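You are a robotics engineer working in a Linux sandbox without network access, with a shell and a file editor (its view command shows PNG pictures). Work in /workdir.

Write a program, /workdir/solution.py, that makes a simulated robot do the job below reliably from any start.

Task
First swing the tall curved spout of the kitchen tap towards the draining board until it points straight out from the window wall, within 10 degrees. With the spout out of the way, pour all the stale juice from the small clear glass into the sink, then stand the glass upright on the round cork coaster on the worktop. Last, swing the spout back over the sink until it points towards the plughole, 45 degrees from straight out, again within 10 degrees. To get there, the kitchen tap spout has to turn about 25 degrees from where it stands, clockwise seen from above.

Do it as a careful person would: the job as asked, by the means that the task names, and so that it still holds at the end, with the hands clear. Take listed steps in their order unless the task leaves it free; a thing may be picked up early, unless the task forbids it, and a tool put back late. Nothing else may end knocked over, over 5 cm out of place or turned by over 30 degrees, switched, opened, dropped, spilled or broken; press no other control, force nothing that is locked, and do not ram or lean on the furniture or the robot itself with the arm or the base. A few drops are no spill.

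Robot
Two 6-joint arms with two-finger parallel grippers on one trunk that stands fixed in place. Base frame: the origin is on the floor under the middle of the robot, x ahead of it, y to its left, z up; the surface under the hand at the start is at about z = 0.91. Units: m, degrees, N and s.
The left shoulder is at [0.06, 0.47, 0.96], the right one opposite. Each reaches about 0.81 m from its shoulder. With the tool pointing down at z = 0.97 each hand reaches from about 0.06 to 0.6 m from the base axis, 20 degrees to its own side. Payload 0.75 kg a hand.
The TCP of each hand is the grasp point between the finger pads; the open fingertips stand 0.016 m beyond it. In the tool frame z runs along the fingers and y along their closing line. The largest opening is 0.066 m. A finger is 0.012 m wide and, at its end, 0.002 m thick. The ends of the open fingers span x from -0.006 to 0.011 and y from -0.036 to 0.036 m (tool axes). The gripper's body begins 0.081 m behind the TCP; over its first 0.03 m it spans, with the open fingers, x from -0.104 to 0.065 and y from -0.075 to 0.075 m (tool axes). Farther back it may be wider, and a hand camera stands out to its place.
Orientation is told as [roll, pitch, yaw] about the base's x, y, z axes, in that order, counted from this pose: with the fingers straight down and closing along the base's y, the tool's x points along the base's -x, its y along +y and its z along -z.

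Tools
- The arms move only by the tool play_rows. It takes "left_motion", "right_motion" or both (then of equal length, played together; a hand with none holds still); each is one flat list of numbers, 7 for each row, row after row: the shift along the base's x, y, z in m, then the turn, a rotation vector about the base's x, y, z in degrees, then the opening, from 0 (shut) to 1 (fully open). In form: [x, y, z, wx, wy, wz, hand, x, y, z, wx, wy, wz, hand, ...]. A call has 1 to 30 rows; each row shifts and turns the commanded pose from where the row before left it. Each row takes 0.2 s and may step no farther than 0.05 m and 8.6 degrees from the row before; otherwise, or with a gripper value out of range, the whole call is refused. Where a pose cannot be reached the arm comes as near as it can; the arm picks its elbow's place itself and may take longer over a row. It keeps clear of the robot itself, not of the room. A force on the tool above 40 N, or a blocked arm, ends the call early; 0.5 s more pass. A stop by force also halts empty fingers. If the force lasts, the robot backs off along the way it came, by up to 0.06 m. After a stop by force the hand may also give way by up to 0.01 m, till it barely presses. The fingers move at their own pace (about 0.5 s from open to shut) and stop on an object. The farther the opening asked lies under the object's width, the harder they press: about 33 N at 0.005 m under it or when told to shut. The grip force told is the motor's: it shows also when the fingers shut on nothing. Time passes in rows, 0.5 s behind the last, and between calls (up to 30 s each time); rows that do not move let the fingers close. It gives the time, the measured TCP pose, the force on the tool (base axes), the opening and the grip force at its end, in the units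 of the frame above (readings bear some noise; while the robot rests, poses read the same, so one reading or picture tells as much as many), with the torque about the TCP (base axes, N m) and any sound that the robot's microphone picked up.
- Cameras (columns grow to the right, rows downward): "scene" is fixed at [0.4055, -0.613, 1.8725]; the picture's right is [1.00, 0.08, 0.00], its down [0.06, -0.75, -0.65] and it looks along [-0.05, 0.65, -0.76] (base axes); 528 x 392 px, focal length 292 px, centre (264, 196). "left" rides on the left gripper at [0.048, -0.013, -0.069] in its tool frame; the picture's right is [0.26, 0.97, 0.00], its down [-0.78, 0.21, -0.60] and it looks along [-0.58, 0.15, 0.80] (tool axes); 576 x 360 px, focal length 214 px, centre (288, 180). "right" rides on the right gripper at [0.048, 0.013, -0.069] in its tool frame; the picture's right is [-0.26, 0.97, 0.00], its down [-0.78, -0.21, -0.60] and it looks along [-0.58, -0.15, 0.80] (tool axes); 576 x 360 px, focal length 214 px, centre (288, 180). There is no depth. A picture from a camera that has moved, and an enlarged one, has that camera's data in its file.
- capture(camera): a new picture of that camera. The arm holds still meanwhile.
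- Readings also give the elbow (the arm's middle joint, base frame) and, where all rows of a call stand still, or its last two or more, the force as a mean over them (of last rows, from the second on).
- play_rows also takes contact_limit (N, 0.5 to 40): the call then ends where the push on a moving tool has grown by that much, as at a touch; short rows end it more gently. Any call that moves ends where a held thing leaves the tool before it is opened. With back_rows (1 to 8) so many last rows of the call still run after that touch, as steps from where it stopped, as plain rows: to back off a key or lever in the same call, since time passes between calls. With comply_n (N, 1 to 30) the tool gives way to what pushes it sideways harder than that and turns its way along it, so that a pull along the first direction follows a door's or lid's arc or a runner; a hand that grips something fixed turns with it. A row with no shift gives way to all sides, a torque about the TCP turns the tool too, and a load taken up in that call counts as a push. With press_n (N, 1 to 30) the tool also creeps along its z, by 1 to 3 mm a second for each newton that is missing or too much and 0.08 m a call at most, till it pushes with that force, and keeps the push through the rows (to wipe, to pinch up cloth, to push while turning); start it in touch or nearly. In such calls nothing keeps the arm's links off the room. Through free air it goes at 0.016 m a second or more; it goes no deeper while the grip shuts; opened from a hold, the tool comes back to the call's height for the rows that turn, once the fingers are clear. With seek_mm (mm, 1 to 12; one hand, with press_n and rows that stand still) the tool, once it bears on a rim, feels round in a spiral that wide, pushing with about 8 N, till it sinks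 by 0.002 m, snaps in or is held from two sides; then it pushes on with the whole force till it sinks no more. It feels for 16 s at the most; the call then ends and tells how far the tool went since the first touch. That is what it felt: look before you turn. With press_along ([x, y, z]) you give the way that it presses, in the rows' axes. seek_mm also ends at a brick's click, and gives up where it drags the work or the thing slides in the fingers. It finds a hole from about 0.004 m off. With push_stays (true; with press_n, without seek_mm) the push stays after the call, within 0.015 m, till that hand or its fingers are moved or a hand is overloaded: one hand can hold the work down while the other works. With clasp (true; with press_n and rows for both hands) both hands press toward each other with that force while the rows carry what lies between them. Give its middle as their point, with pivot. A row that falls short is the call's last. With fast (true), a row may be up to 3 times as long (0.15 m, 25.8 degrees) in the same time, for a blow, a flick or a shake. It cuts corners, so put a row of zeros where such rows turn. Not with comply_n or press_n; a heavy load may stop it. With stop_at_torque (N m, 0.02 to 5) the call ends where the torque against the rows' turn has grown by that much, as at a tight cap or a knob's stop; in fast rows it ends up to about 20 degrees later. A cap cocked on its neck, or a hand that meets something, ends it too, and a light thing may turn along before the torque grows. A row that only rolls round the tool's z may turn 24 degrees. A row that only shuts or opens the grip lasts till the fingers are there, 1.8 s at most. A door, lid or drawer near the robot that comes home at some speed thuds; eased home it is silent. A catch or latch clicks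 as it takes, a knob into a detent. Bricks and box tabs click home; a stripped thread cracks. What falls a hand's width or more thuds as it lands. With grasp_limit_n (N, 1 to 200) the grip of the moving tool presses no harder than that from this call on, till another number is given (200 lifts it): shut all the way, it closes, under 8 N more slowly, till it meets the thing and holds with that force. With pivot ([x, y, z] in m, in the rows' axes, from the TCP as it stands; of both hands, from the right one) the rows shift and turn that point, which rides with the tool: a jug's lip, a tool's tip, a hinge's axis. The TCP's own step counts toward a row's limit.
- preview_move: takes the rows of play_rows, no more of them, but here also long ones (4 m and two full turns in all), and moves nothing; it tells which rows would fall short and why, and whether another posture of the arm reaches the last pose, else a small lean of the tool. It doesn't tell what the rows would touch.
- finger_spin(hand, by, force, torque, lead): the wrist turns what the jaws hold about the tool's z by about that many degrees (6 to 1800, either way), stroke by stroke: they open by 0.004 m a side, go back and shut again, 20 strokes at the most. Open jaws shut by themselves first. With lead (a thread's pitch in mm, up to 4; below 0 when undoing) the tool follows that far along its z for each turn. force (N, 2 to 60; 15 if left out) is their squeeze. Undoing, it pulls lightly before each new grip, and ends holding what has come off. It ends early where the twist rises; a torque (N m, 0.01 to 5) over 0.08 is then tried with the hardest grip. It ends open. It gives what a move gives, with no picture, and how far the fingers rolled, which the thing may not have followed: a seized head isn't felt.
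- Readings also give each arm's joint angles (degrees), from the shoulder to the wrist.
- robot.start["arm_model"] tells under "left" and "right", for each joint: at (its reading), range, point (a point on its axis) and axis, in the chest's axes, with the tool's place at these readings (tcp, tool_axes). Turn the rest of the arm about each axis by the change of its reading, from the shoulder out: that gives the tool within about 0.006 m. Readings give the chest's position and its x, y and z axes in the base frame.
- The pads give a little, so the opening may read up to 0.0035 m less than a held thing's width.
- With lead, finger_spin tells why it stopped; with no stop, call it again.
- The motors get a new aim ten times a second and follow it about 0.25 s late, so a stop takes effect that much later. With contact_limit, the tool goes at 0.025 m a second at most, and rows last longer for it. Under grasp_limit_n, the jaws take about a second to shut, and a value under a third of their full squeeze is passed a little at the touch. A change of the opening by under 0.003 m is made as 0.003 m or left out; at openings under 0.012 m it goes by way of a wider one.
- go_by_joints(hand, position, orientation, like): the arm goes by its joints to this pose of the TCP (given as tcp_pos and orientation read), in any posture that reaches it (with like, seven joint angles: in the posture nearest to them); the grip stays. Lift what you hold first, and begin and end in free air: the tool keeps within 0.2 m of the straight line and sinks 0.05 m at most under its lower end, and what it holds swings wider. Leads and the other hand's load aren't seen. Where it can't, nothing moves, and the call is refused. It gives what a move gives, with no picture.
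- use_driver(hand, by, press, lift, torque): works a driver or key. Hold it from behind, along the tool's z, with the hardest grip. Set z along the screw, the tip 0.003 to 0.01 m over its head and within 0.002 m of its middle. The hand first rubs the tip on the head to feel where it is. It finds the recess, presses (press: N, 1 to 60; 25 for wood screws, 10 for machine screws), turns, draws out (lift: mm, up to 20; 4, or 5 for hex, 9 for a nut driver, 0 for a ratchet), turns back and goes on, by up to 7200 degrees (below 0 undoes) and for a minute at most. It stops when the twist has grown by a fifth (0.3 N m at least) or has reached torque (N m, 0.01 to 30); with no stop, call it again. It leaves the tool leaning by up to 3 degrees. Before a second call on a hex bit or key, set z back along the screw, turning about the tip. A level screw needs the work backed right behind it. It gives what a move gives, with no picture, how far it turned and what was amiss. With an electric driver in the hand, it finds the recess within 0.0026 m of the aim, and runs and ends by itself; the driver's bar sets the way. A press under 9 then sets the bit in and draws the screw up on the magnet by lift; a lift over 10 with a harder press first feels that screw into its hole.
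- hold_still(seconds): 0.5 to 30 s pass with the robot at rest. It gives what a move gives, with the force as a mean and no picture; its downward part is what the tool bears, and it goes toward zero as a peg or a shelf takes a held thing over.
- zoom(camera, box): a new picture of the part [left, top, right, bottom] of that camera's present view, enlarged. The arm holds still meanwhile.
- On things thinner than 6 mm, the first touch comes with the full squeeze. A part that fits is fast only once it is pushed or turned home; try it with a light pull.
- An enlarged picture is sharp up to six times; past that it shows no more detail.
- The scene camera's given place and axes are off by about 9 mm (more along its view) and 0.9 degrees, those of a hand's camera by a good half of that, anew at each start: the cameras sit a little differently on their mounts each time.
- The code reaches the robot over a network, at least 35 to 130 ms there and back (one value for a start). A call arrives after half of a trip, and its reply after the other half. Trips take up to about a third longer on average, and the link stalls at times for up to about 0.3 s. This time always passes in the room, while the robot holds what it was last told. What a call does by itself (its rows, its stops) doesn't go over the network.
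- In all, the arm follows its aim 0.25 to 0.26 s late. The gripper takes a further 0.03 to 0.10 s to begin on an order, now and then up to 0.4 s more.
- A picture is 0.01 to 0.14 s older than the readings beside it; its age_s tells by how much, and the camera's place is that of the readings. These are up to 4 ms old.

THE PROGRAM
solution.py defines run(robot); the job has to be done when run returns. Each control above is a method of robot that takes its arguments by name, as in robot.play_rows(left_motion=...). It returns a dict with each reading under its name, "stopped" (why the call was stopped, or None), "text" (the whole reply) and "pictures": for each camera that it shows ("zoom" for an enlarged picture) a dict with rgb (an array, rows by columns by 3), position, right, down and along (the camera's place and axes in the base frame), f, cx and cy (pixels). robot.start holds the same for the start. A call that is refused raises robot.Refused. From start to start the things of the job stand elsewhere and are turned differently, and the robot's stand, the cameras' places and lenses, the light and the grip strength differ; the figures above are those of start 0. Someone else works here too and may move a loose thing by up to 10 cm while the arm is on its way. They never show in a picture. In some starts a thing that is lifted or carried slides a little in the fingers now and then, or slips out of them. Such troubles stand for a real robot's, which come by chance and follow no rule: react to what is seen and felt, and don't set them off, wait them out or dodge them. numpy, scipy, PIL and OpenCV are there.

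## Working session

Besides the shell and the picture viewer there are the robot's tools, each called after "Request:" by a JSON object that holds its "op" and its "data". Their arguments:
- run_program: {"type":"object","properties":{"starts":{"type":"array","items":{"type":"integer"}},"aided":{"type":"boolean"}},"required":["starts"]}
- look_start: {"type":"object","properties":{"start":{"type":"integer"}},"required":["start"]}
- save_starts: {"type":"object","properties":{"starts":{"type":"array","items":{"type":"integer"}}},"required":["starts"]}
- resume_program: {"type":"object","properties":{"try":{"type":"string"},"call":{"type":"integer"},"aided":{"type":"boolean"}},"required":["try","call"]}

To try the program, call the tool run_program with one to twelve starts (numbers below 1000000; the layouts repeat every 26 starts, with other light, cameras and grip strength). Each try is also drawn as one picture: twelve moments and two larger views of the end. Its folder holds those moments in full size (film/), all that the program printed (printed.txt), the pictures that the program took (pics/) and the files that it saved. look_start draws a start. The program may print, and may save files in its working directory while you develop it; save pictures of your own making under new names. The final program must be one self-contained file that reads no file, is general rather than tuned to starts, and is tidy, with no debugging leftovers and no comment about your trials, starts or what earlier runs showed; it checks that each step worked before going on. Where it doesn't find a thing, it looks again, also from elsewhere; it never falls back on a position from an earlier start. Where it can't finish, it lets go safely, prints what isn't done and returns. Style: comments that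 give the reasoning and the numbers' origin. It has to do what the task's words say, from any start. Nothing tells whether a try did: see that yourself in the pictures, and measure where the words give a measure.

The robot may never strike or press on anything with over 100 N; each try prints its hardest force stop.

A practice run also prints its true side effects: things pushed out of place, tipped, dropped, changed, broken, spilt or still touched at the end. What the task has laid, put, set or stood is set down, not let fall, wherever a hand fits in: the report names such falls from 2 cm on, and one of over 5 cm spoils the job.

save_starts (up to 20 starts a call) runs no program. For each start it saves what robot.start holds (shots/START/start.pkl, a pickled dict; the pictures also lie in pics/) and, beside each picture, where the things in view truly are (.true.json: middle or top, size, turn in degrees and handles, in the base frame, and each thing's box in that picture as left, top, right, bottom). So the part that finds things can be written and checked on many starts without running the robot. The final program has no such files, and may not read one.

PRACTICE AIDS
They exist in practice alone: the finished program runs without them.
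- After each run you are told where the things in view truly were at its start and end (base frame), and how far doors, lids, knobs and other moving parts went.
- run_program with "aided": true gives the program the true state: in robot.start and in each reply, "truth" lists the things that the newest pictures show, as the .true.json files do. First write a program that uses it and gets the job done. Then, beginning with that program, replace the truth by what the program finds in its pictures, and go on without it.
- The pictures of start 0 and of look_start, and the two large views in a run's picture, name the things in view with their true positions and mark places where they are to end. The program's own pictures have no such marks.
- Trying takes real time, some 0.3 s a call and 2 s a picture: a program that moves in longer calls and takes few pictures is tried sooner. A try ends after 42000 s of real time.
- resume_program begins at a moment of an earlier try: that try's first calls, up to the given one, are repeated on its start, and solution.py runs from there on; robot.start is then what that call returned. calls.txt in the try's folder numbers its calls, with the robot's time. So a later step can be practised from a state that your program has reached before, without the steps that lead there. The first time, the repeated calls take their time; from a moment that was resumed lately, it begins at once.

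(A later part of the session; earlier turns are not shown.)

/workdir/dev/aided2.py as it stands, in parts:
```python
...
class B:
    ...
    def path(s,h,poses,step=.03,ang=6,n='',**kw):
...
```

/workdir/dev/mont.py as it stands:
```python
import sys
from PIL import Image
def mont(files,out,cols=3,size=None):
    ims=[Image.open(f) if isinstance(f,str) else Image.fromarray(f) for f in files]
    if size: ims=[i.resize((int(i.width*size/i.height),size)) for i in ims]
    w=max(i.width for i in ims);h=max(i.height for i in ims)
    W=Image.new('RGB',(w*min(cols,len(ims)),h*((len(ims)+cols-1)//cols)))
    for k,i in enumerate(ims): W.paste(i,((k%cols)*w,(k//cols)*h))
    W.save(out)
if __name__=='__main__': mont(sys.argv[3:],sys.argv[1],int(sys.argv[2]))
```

```bash
cd /workdir; python3 - <<'E'
import pickle,numpy as np
from scipy.spatial.transform import Rotation as Rot
R0=np.diag([-1.,1,-1])
for s in (0,1,3,4,5,6,7,8,10,11,15,16):
    L=pickle.load(open(f'runs/006_start{s}/log.pkl','rb'));o=f'{s:2d} '
    for n,r in L:
        if n in('g4','g5','g6','p0','p120','e0','c1'):
            st=r['state'];t=[t for t in r['truth'] if t['name']=='small glass']
            if not t: continue
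            t=t[0];p=np.array(st['right_tcp_pos']);R=Rot.from_euler('xyz',st['right_orientation'],degrees=True).as_matrix()@R0
            d=(np.array(t['centre'])-p)@R*1000
            o+=f"{n}[{d[0]:.0f},{d[1]:.0f},{d[2]:.0f}]t{t['tilt']} w{st['right_opening']*1000:.0f} "
    print(o,'F',st['right_grasp_force'])
E
grep -h "limit at 40" runs/006*/printed.txt | cut -c1-80; grep -h "pour\|back" runs/006_start{1,16}/printed.txt | cut -c1-150;  grep -h -A1 "swing" runs/006_start*/printed.txt | grep "in tool" | tr '\n' ' ' | cut -c1-900
```

```text
 0 g4[4,1,0]t0 w66 g5[4,3,-0]t0 w52 g6[5,2,0]t0 w52 p0[3,3,0]t2 w52 p120[12,-5,1]t120 w52 e0[4,2,-1]t5 w52 c1[5,3,-0]t1 w52  F 32.6
 1 g4[-1,-3,4]t0 w66 g5[0,-9,4]t0 w56 g6[-2,-11,4]t1 w56 p0[-3,-14,5]t3 w56 p120[-18,22,-0]t121 w55 e0[-4,-11,4]t6 w54 c1[-6,-5,8]t3 w54  F 16.9
 3 g4[2,-1,1]t0 w66 g5[3,-7,1]t0 w52 g6[3,-7,1]t1 w52 p0[1,-10,1]t1 w52 p120[-10,10,-2]t121 w52 e0[1,-8,1]t6 w52 c1[3,-5,2]t1 w52  F 24.8
 4 g4[1,-1,0]t0 w66 g5[2,-6,-0]t1 w54 g6[1,-4,-0]t1 w54 p0[2,-5,-0]t3 w53 p120[-8,8,-2]t122 w52 e0[2,-4,-2]t6 w51 c1[3,-3,-1]t7 w51  F 30.8
 5 g4[2,-0,2]t0 w66 g5[2,-3,2]t1 w52 g6[2,-3,2]t1 w52 p0[1,-4,3]t1 w52 p120[-3,6,0]t120 w51 e0[2,-3,2]t5 w51 c1[1,-2,3]t1 w51  F 32.4
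 6 g4[2,-0,2]t0 w66 g5[3,4,2]t0 w53 g6[3,3,1]t0 w53 p0[3,4,2]t1 w53 p120[10,-7,3]t120 w53 e0[3,3,1]t5 w53 c1[4,3,1]t1 w53  F 32.2
 7 g4[3,-0,1]t0 w66 g5[3,-1,1]t0 w55 g6[3,-0,1]t0 w55 p0[1,0,0]t1 w55 p120[-1,4,-0]t120 w55 e0[2,0,0]t5 w55 c1[3,-1,1]t0 w55  F 32.3
 8 g4[3,-0,1]t0 w66 g5[3,-2,1]t0 w52 g6[2,-1,1]t0 w52 p0[3,-2,2]t3 w52 p120[-0,1,1]t120 w52 e0[2,-1,2]t5 w52 c1[2,0,1]t4 w51  F 29.0
10 g4[-10,6,14]t0 w66 g5[-10,12,13]t1 w53 g6[-10,11,14]t1 w53 p0[-11,12,13]t3 w53 p120[1,-19,16]t119 w53 e0[-10,9,15]t4 w53 c1[-10,6,10]t1 w53  F 27.6
11 g4[2,-1,1]t0 w66 g5[2,3,0]t0 w52 g6[2,4,1]t0 w52 p0[1,4,0]t2 w52 p120[6,-4,2]t120 w52 e0[2,4,1]t5 w52 c1[3,3,1]t0 w52  F 27.3
15 g4[-2,1,5]t0 w66 g5[-2,7,5]t0 w55 g6[-2,7,4]t1 w55 p0[-1,7,5]t2 w55 p120[8,-11,3]t121 w54 e0[2,5,2]t5 w54 c1[3,3,-2]t0 w52  F 24.8
16 g4[-9,12,13]t0 w66 g5[-8,17,12]t0 w55 g6[-9,15,13]t1 w55 p0[-8,16,11]t3 w55 p120[4,-24,12]t118 w55 e0[-7,13,12]t4 w55 c1[-8,13,9]t1 w55  F 22.8
83.7 swing left err [-74.1  82.3  -8.2] [  0.2   1.5 -20.6] stopped in row 4 (le
41.5 pour40 right err [-1.1  1.7  1. ] [-1.6 -0.2 -0.5] None [-13.7, -13.6, -2.6] 0.0555 19.1 [48.1, 39.5, 0.0, 52.4, 8.5, 41.2, 41.5] 
45.5 pour80 right err [  1.9   5.9 -29.1] [-1.8  1.7 -1. ] None [17.7, 16.8, -6.6] 0.0552 19.9 [44.1, 37.3, 0.0, 67.7, 64.5, 19.2, 24.7] 
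49.4 pour120 right err [ 2.6 -0.2 16.3] [ 0.5  0.1 -2.5] None [9.9, 10.1, 0.2] 0.0552 19.5 [40.7, 33.9, 0.0, 78.4, 143.0, 37.0, -21.7] 
58.1 back right err [ -1.2  -3.8 -12.9] [-3.   4.7  1.7] None [20.8, 22.1, 1.2] 0.0542 17.2 [47.9, 36.8, 0.0, 57.1, 0.9, 43.6, 0.6] 
38.9 pour40 right err [ 2.   0.7 -1.9] [-1.3  0.  -0.9] None [-1.0, -1.5, 1.7] 0.0554 22.7 [47.8, 39.8, 0.0, 52.5, 9.0, 40.8, 41.4] 
42.7 pour80 right err [  3.1   4.7 -23.1] [-1.6  1.8 -0.9] None [19.7, 17.2, -4.9] 0.0554 22.7 [43.9, 36.9, 0.0, 67.2, 63.2, 19.9, 26.2] 
46.5 pour120 right err [ 1.8 -0.3 17.5] [ 0.3 -0.1 -2.7] None [10.6, 11.0, 1.4] 0.0552 23.2 [40.8, 33.7, 0.0, 78.6, 143.5, 36.7, -22.5] 
55.2 back right err [  0.1  -3.7 -14.1] [-2.9  4.2  1.4] None [22.2, 23.0, 2.7] 0.0552 23.2 [47.9, 36.7, 0.0, 57.6, 0.4, 42.7, 1.0] 
  spout 12.6 in tool [-3.9 -6.9  0.8]   spout 14.1 in tool [-1.  -6.   1.3]   spout 7.8 in tool [-0.6  4.4 -5.5]   spout 8.6 in tool [-1.6  5.1 -3.6]   spout 6.7 in tool [-10.3   9.2 -11.4]   spout 4.4 in tool [ 2.5 10.5 -7.7]   spout 12.3 in tool [ 2.9 -5.7  2.5]   spout 51.1 in tool [ -0.6 -21.2  15.2]   spout 11.4 in tool [-0.5 -4.3 -0. ]   spout 51.1 in tool [-1.3  6.4 24.9]   spout 6.2 in tool [ -7.3  11.  -11. ]   spout 6.1 in tool [-1.8  8.7 42.3]   spout 9.7 in tool [-3.9  0.9 -3.1]   spout 23.4 in tool [-9.1 -5.6 33.8]   spout 7.2 in tool [-4.8  7.5 -8. ]   spout 7.3 in tool [ 1.6  7.4 -4.1]   spout 9.7 in tool [-2.5 -0.7 -2.4]   spout 44.8 in tool [-3.4 -5.  -4. ]   spout 9.6 in tool [-3.5  0.8 -3.8]   spout 9.2 in tool [ 0.9  2.2 -3. ]   spout 9.0 in tool [ 2.5 -1.2 -2. ]   spout 11.3 in tool [-0.  -0.1 -1.2]   spout 7.4 in tool [-0.9  6.  -6.8]   spout 14.2 in tool [-2.5 -8.4
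```

```bash
cd /workdir; cat > dev/data.py <<'E'
import pickle,glob,numpy as np,sys
from scipy.spatial.transform import Rotation as Rot
sys.path.insert(0,'/workdir/dev')
from mont import mont
R0=np.diag([-1.,1,-1])
S=(0,1,3,4,5,6,7,8,10,11,15,16)
_c={}
def load(s,run='006'):
    if (s,run) not in _c:
        _c.clear();_c[s,run]=pickle.load(open(f'/workdir/runs/{run}_start{s}/log.pkl','rb'))
    return _c[s,run]
def get(s,n,run='006'):
    r=[r for k,r in load(s,run) if k==n][-1]
    return r
def pic(r): return list(r['pictures'].values())[0]
def truth(r,n): return ([t for t in r['truth'] if t['name']==n]+[None])[0]
def pose(r,h):
    st=r.get('state',r);return np.array(st[h+'_tcp_pos']),Rot.from_euler('xyz',st[h+'_orientation'],degrees=True).as_matrix()@R0
def proj(p,X):
    d=np.asarray(X)-p['position'];z=d@p['along'];return np.stack([p['cx']+p['f']*(d@p['right'])/z,p['cy']+p['f']*(d@p['down'])/z],-1)
E
cd dev; python3 - <<'E'
from data import *
import cv2
ims=[]
for s in (0,1,4,5,10,16):
    row=[]
    for n in ('g1','g2','g3'):
        a=pic(get(s,n))['rgb'][0:240,160:440]
        f=cv2.GaussianBlur(a.astype(np.float32),(0,0),1)
        sat=(np.minimum(f[...,0],f[...,1]/.6)-f[...,2])/(f[...,0]+10)
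        ims+=[a,cv2.applyColorMap(np.clip(sat*255,0,255).astype(np.uint8),cv2.COLORMAP_TURBO)[...,::-1]]
mont(ims,'/workdir/pics/a.png',6)
E
```

```text
(no output)
```

View /workdir/pics/a.png

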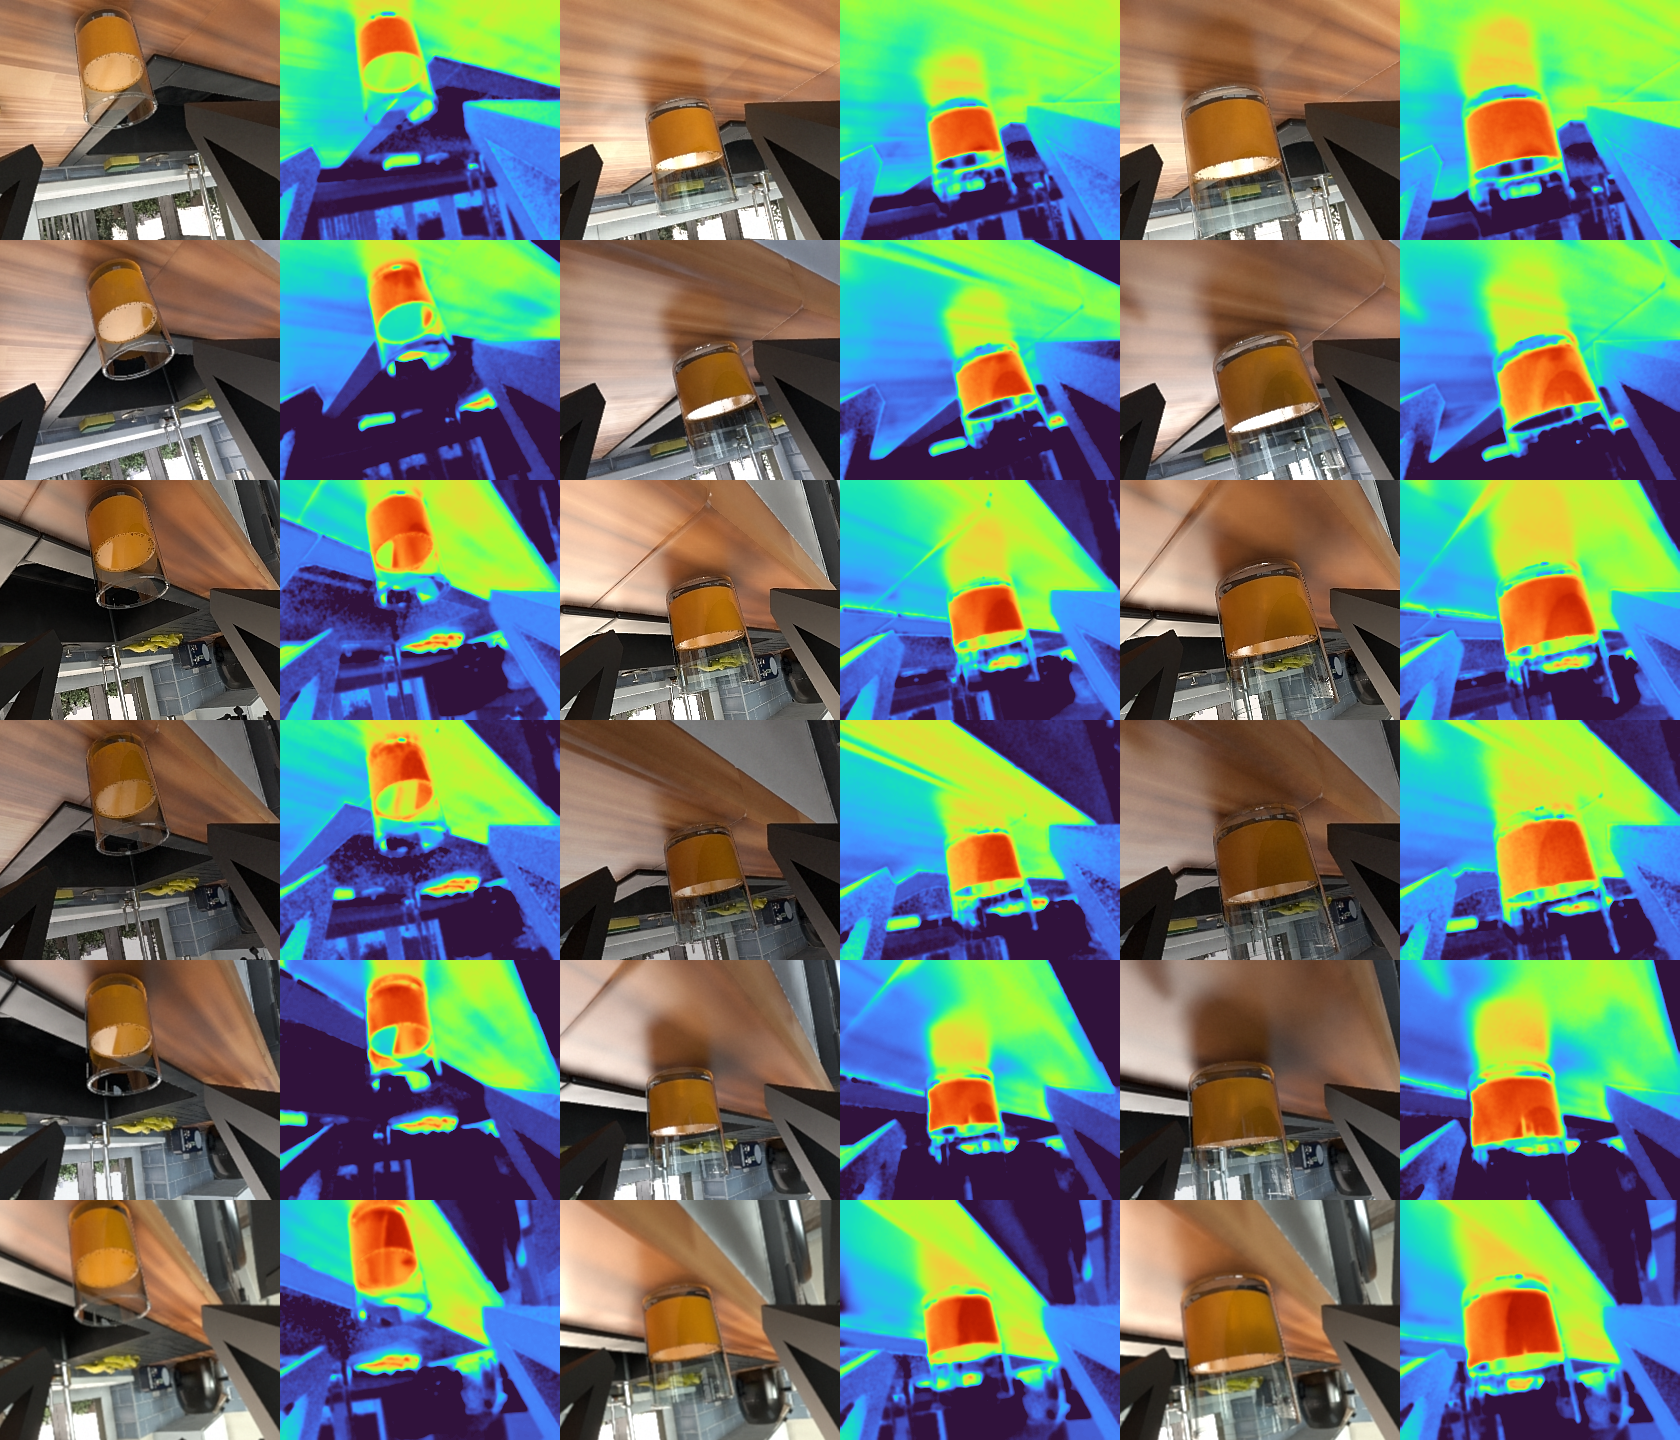

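```bash
cd /workdir/dev; python3 - <<'E'
from data import *
import cv2
ims=[]
for s in (0,4,5,10,16):
    for n in ('c0','c1','c4','c5'):
        ims+=[pic(get(s,n))['rgb'][0:280,140:460]]
    ims+=[cv2.resize(pic(get(s,'end'))['rgb'],(377,280),interpolation=cv2.INTER_AREA)[:,28:348]]
mont(ims,'/workdir/pics/a.png',5)
E
```

```text
(no output)
```

View /workdir/pics/a.png

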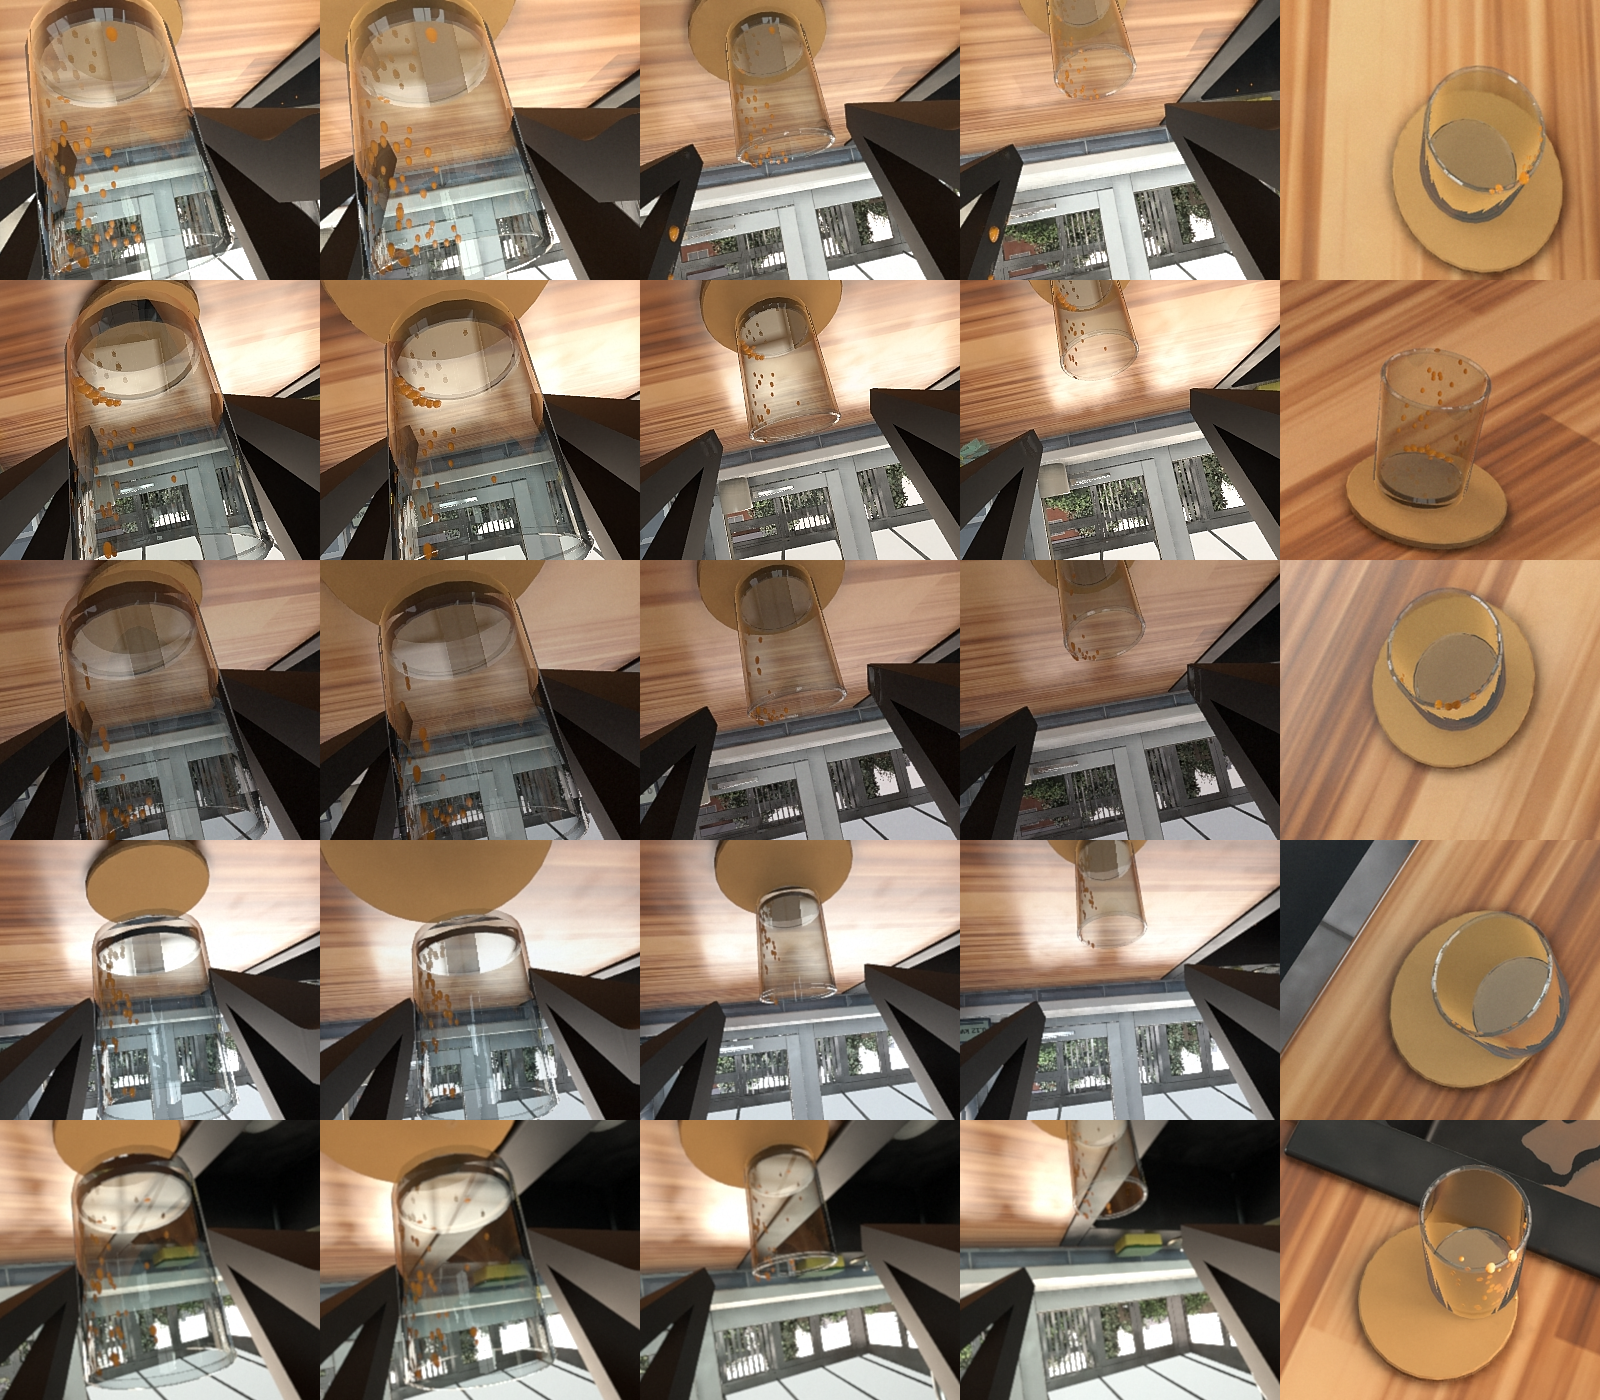

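```bash
cd /workdir/dev; python3 - <<'E'
from data import *
import cv2
ims=[]
for s in (0,4,15):
    for n in ('z_tap','z_sink','t1far','t1pre'):
        a=pic(get(s,n))['rgb'];ims+=[cv2.resize(a,(int(a.shape[1]*.75),int(a.shape[0]*.75)),interpolation=cv2.INTER_AREA)]
mont(ims,'/workdir/pics/a.png',4)
E
```

```text
(no output)
```

View /workdir/pics/a.png

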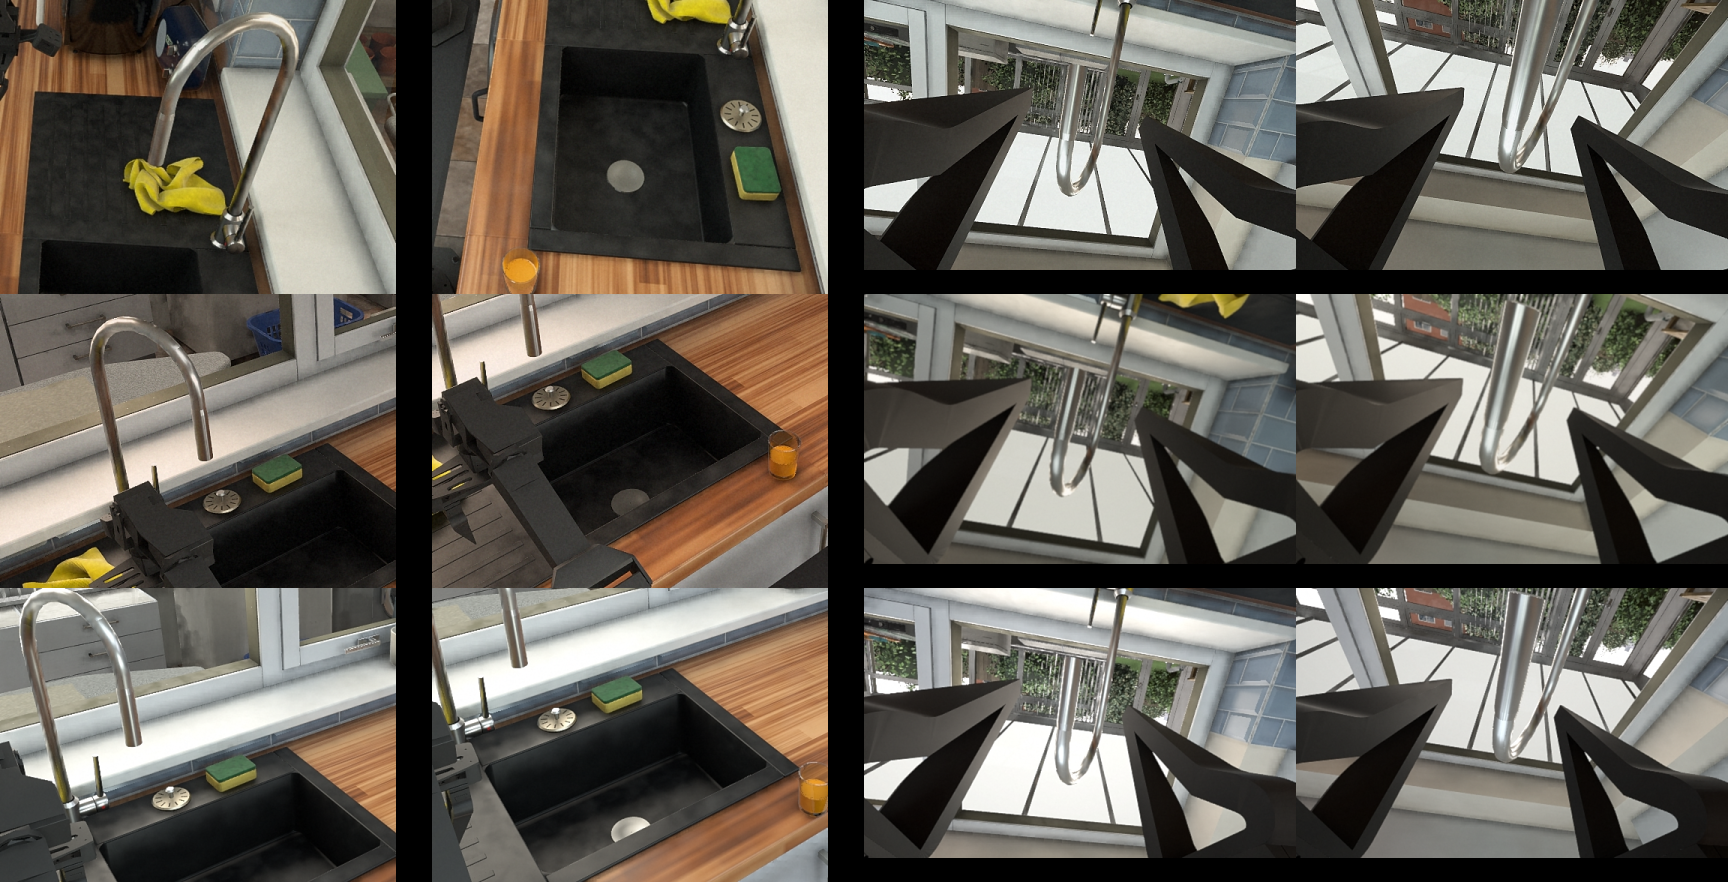

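```bash
cd /workdir/dev; python3 - <<'E'
from data import *
import cv2
def warp(p,X): 
    uv=proj(p,X).astype(np.float32);return cv2.remap(p['rgb'],uv[...,0]-.5,uv[...,1]-.5,cv2.INTER_LINEAR,borderValue=0).astype(float),((uv>0).all(-1)&(uv[...,0]<528)&(uv[...,1]<392))
P=[pickle.load(open(f'/workdir/shots/{s}/start.pkl','rb'))['pictures']['scene'] for s in range(40)]
def avg(X,PP=P):
    A=np.array([np.where(m[...,None],w,np.nan) for w,m in (warp(p,X) for p in PP)]);return np.nan_to_num(np.nanmedian(A,0))
x,y=np.meshgrid(np.arange(.9,.15,-.002),np.arange(.9,-.7,-.002),indexing='ij')
a=avg(np.stack([x,y,x*0+.915],-1));a=(255*(a/255)**.6).astype(np.uint8).copy()
for v in np.arange(-.6,.9,.1): cv2.putText(a,f'{v:.1f}',(int((.9-v)/.002),372),0,.35,(255,255,0));cv2.line(a,(int((.9-v)/.002),355),(int((.9-v)/.002),375),(255,255,0))
for v in np.arange(.2,.9,.1): cv2.putText(a,f'{v:.1f}',(0,int((.9-v)/.002)),0,.35,(255,255,0));cv2.line(a,(0,int((.9-v)/.002)),(25,int((.9-v)/.002)),(255,255,0))
r,z=np.meshgrid(np.arange(.3,-.1,-.001),np.arange(1.48,.88,-.001));c,s=np.cos(np.radians(25)),np.sin(np.radians(25))
b=avg(np.stack([.772-r*c,.345-r*s,z],-1)).astype(np.uint8).copy()
for v in np.arange(.9,1.48,.05): cv2.putText(b,f'{v:.2f}',(0,int((1.48-v)/.001)),0,.35,(255,0,0));cv2.line(b,(0,int((1.48-v)/.001)),(40,int((1.48-v)/.001)),(255,0,0))
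mont([cv2.resize(a,None,fx=1.6,fy=1.6),b],'/workdir/pics/a.png',2)
from PIL import Image
Image.open('/workdir/pics/a.png').crop((0,0,1680,600)).save('/workdir/pics/a.png')
E
```

```text
(no output)
```

View /workdir/pics/a.png

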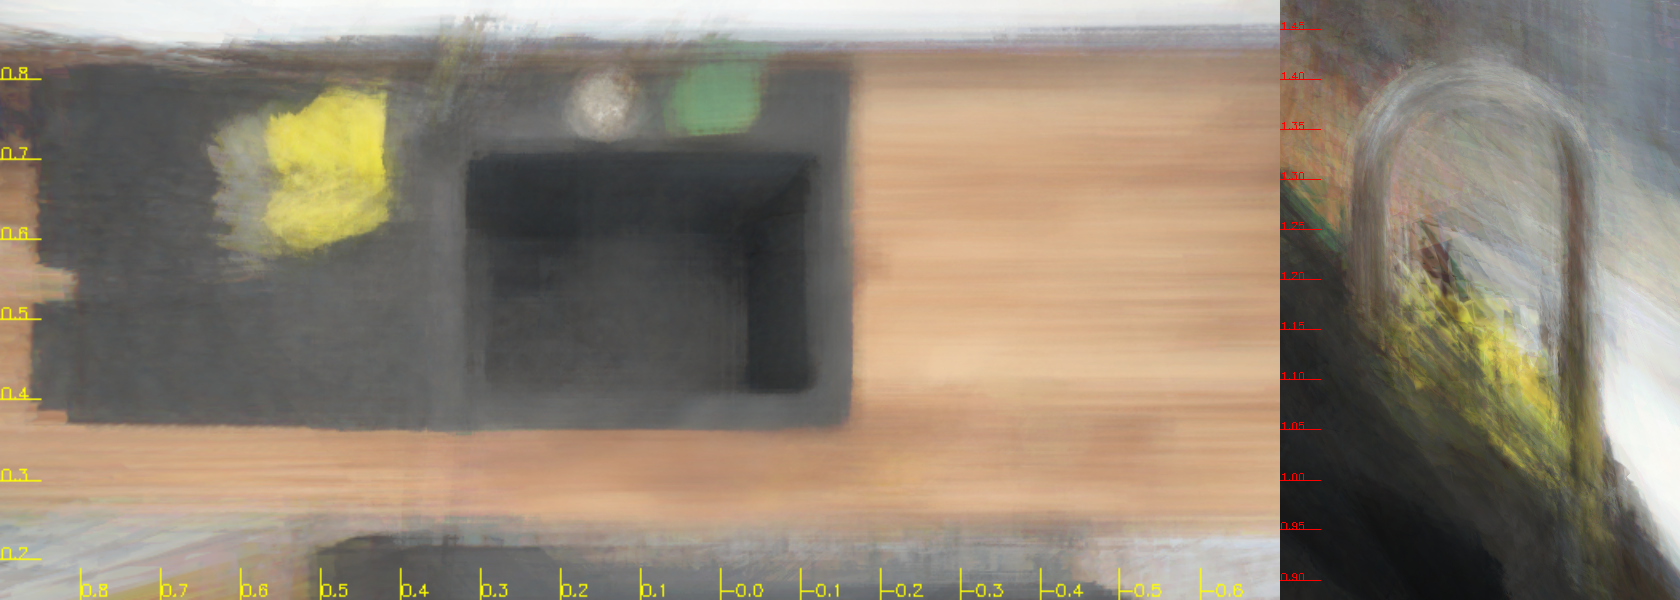

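```bash
cd /workdir/dev; cat > vis.py <<'E'
import itertools
import cv2
import numpy as np
from scipy.spatial.transform import Rotation

UP = np.array([0.0, 0.0, 1.0])
WORKTOP = 0.91
DECK = WORKTOP + 0.007
BASIN = (0.30, 0.43)
DECK_FRONT, DECK_BACK, DECK_END = -0.195, 0.255, -0.262
TAP_FROM_BASIN = (0.212, 0.247)
TAP_REACH = 0.21
TAP_BEND_Z = 1.295
TAP_TIP_Z = 1.17
TAP_FOOT_Z = 1.01
TAP_HEAD_Z = 1.26
PIPE_R, HEAD_R = 0.012, 0.0135
COASTER_R, COASTER_H = 0.045, 0.006
GLASS_H, RIM_R, FOOT_R = 0.075, 0.030, 0.0255
FLOOR_H = 0.007
WALL = 0.002


def heading(degrees):
    a = np.radians(degrees)
    return np.stack([np.cos(a), np.sin(a), np.zeros_like(a)], -1)


def unit(v):
    return v / (np.linalg.norm(v, axis=-1, keepdims=True) + 1e-12)


def line(a, b, n):
    """n points from a to b, for each of many pairs."""
    return a[..., None, :] + (b - a)[..., None, :] * np.linspace(0, 1, n)[:, None]


def at_level(xy, z):
    return np.concatenate([xy, np.broadcast_to(z, xy.shape[:-1])[..., None]], -1)


class View:
    def __init__(self, picture):
        self.rgb = np.asarray(picture["rgb"], np.float32)
        self.eye = np.array(picture["position"], float)
        self.axes = np.array([picture["right"], picture["down"], picture["along"]], float)
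        self.f = float(picture["f"])
        self.centre = np.array([picture["cx"], picture["cy"]], float)
        self.size = np.array(self.rgb.shape[1::-1])
        self._maps = {}

    def pixels(self, points):
        d = (points - self.eye) @ self.axes.T
        return self.centre + self.f * d[..., :2] / np.maximum(d[..., 2:], 1e-3)

    def rays(self, pixels):
        return at_level((np.asarray(pixels) - self.centre) / self.f, 1.0) @ self.axes

    def on_level(self, pixels, z):
        d = self.rays(pixels)
        return self.eye + d * (z - self.eye[2]) / d[..., 2:]

    def scale(self, point):
        """Pixels to the metre at this point."""
        return self.f / max((point - self.eye) @ self.axes[2], 0.02)

    def shows(self, pixels, margin=2):
        return ((pixels > margin) & (pixels < self.size - margin)).all(-1)

    def channel(self, name):
        if name not in self._maps:
            r, g, b = cv2.split(cv2.GaussianBlur(self.rgb, (0, 0), 0.7))
            if name == "shade":
                image = np.log(self.rgb + 25)
            elif name == "warm":
                image = np.clip((r - b) / (r + 15), 0, 0.4)
            elif name == "juice":
                image = (np.minimum(r, g / 0.55) - b) / (r + 10) - 3 * np.maximum(g / (r + 10) - 0.76, 0)
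                image = np.clip(image, 0.45, 1)
            self._maps[name] = image
        return self._maps[name]

    @staticmethod
    def _read(image, pixels):
        flat = np.clip(pixels.reshape(-1, 2) - 0.5, -9, 9999).astype(np.float32)
        padded = np.zeros((-(-len(flat) // 1024) * 1024, 2), np.float32)
        padded[:len(flat)] = flat
        values = cv2.remap(image, padded.reshape(-1, 1024, 2), None, cv2.INTER_LINEAR)
        return values.reshape(len(padded), -1)[:len(flat)].reshape(*pixels.shape[:-1], -1)

    def values(self, name, points):
        return self._read(self.channel(name), self.pixels(points))

    def steps(self, name, blur, curve):
        if (name, blur) not in self._maps:
            soft = cv2.GaussianBlur(self.channel(name), (0, 0), blur)
            gain = np.sqrt(2 * np.pi) * np.hypot(blur, 0.7) / 8
            self._maps[name, blur] = [cv2.Sobel(soft, cv2.CV_32F, dx, 1 - dx) * gain for dx in (1, 0)]
        pixels = self.pixels(curve)
        middle = (pixels[..., 1:, :] + pixels[..., :-1, :]) / 2
        way = unit(np.diff(pixels, axis=-2)).astype(np.float32)
        gx, gy = (self._read(m, middle) for m in self._maps[name, blur])
        return gx * way[..., 1:] - gy * way[..., :1], gx * way[..., :1] + gy * way[..., 1:], self.shows(middle)

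    def edge(self, blur, curve, half=0.12):
        across, along, seen = self.steps("shade", blur, curve)
        clear = np.maximum(np.sqrt((across ** 2).mean(-1)) - 1.5 * np.sqrt((along ** 2).mean(-1)), 0)
        return seen * clear / (clear + half)

    def border(self, name, blur, curve, half):
        across, along, seen = self.steps(name, blur, curve)
        clear = np.maximum(across[..., 0] - np.abs(along[..., 0]), 0)
        return seen * clear / (clear + half)


def grid(centre, reach, step):
    axes = [c + s * np.arange(-round(r / s), round(r / s) + 1) for c, r, s in zip(centre, reach, step)]
    return np.stack(np.meshgrid(*axes, indexing="ij"), -1).reshape(-1, len(axes))


def climb(score, start, step, halvings=3):
    moves = np.array(list(itertools.product((0, -1, 1), repeat=len(start))))
    moves = moves[np.abs(moves).sum(1) <= 3]
    best, step = np.array(start, float), np.array(step, float)
    for _ in range(60):
        scores = score(best + moves * step)
        k = int(np.argmax(scores))
        best = best + moves[k] * step
        if k == 0:
            if halvings == 0:
                break
            halvings, step = halvings - 1, step / 2
    return best, float(scores[k])


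def search(score, blurs, centre, reach, step, tries=5):
    """All fits, best first."""
    step = np.array(step, float)
    poses = grid(centre, reach, step)
    scores = np.concatenate([score(part, blurs[0]) for part in np.array_split(poses, len(poses) // 3000 + 1)])
    fits = []
    for _ in range(tries):
        pose = poses[np.argmax(scores)]
        scores[(np.abs(poses - pose) < 2.5 * step).all(1)] = -np.inf
        for blur in blurs:
            pose, value = climb(lambda p: score(p, blur), pose, step / 2 * blur / blurs[0], 2)
        fits.append((pose, value))
        if not np.isfinite(scores).any():
            break
    return sorted(fits, key=lambda fit: -fit[1])


def sink_curves(poses):
    middle, ahead, left = at_level(poses[:, :2], DECK), heading(poses[:, 2]), heading(poses[:, 2] + 90)
    def point(x, y):
        return middle + x * ahead + y * left
    x, y = BASIN[0] / 2, BASIN[1] / 2
    corner = 0.025
    outline = [line(point(DECK_FRONT, 0.5), point(DECK_FRONT, DECK_END), 31),
               line(point(DECK_FRONT, DECK_END), point(DECK_BACK, DECK_END), 25)]
    rim = [line(point(s * x, corner - y), point(s * x, y - corner), 15) for s in (1, -1)]
    rim += [line(point(corner - x, s * y), point(x - corner, s * y), 11) for s in (1, -1)]
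    return outline, rim


def find_sink(view):
    def score(poses, blur):
        outline, rim = sink_curves(poses)
        wood = [view.border("warm", blur, c[:, ::-1], 0.08).mean(1) for c in outline]
        return (2 * np.sqrt(wood[0] * wood[1]) + np.hstack([view.edge(blur, c) for c in rim]).mean(1)) / 3
    return search(score, (2.5, 1.2), (0.57, 0.0, 0), (0.2, 0.4, 15), (0.015, 0.015, 3))


def tap_curves(poses, eye):
    """poses: x, y of the riser, the spout's angle, and a change of height"""
    lift = poses[:, 3] if poses.shape[1] > 3 else 0
    out = -heading(poses[:, 2])
    riser = at_level(poses[:, :2], lift)
    spout = riser + TAP_REACH * out
    turn = np.radians(np.linspace(0, 180, 21))[:, None]
    bend = ((riser + spout) / 2 + TAP_BEND_Z * UP)[:, None] + TAP_REACH / 2 * (np.sin(turn) * UP - np.cos(turn) * out[:, None])
    parts = [(line(riser + TAP_FOOT_Z * UP, riser + TAP_BEND_Z * UP, 17), PIPE_R), (bend, PIPE_R),
             (line(spout + TAP_HEAD_Z * UP, spout + TAP_TIP_Z * UP, 13), HEAD_R)]
    sides = []
    for axis, radius in parts:
        side = radius * unit(np.cross(np.gradient(axis, axis=1), axis - eye))
        sides.append((axis + side, axis - side))
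    return sides


def tap_score(view, poses, blur):
    parts = [np.sqrt(view.edge(blur, a) + 0.02) * np.sqrt(view.edge(blur, b) + 0.02) for a, b in tap_curves(poses, view.eye)]
    return np.hstack(parts).mean(1)
E
cat > t3.py <<'E'
from data import *
import vis,time,cv2
from vis import *
out=[];ims=[]
for s in range(40):
    v=View(pickle.load(open(f'/workdir/shots/{s}/start.pkl','rb'))['pictures']['scene'])
    t=time.time();f=find_sink(v);p,sc=f[0]
    second=max([b for a,b in f if np.abs(a-p)[:2].max()>.03]+[0])
    out.append([*(p-[.56,.098,0])*[1000,1000,1],sc,second,time.time()-t])
out=np.array(out);np.set_printoptions(precision=2,suppress=True,linewidth=160)
print(out.mean(0),out.std(0),out.min(0),out.max(0),sep='\n')
E
python3 t3.py
```

```text
[-1.13  3.36 -0.15  0.6   0.14  0.29]
[13.89 14.15  0.6   0.08  0.15  0.01]
[-33.13 -23.    -1.5    0.45   0.     0.28]
[35.27 28.45  0.77  0.72  0.34  0.31]
```

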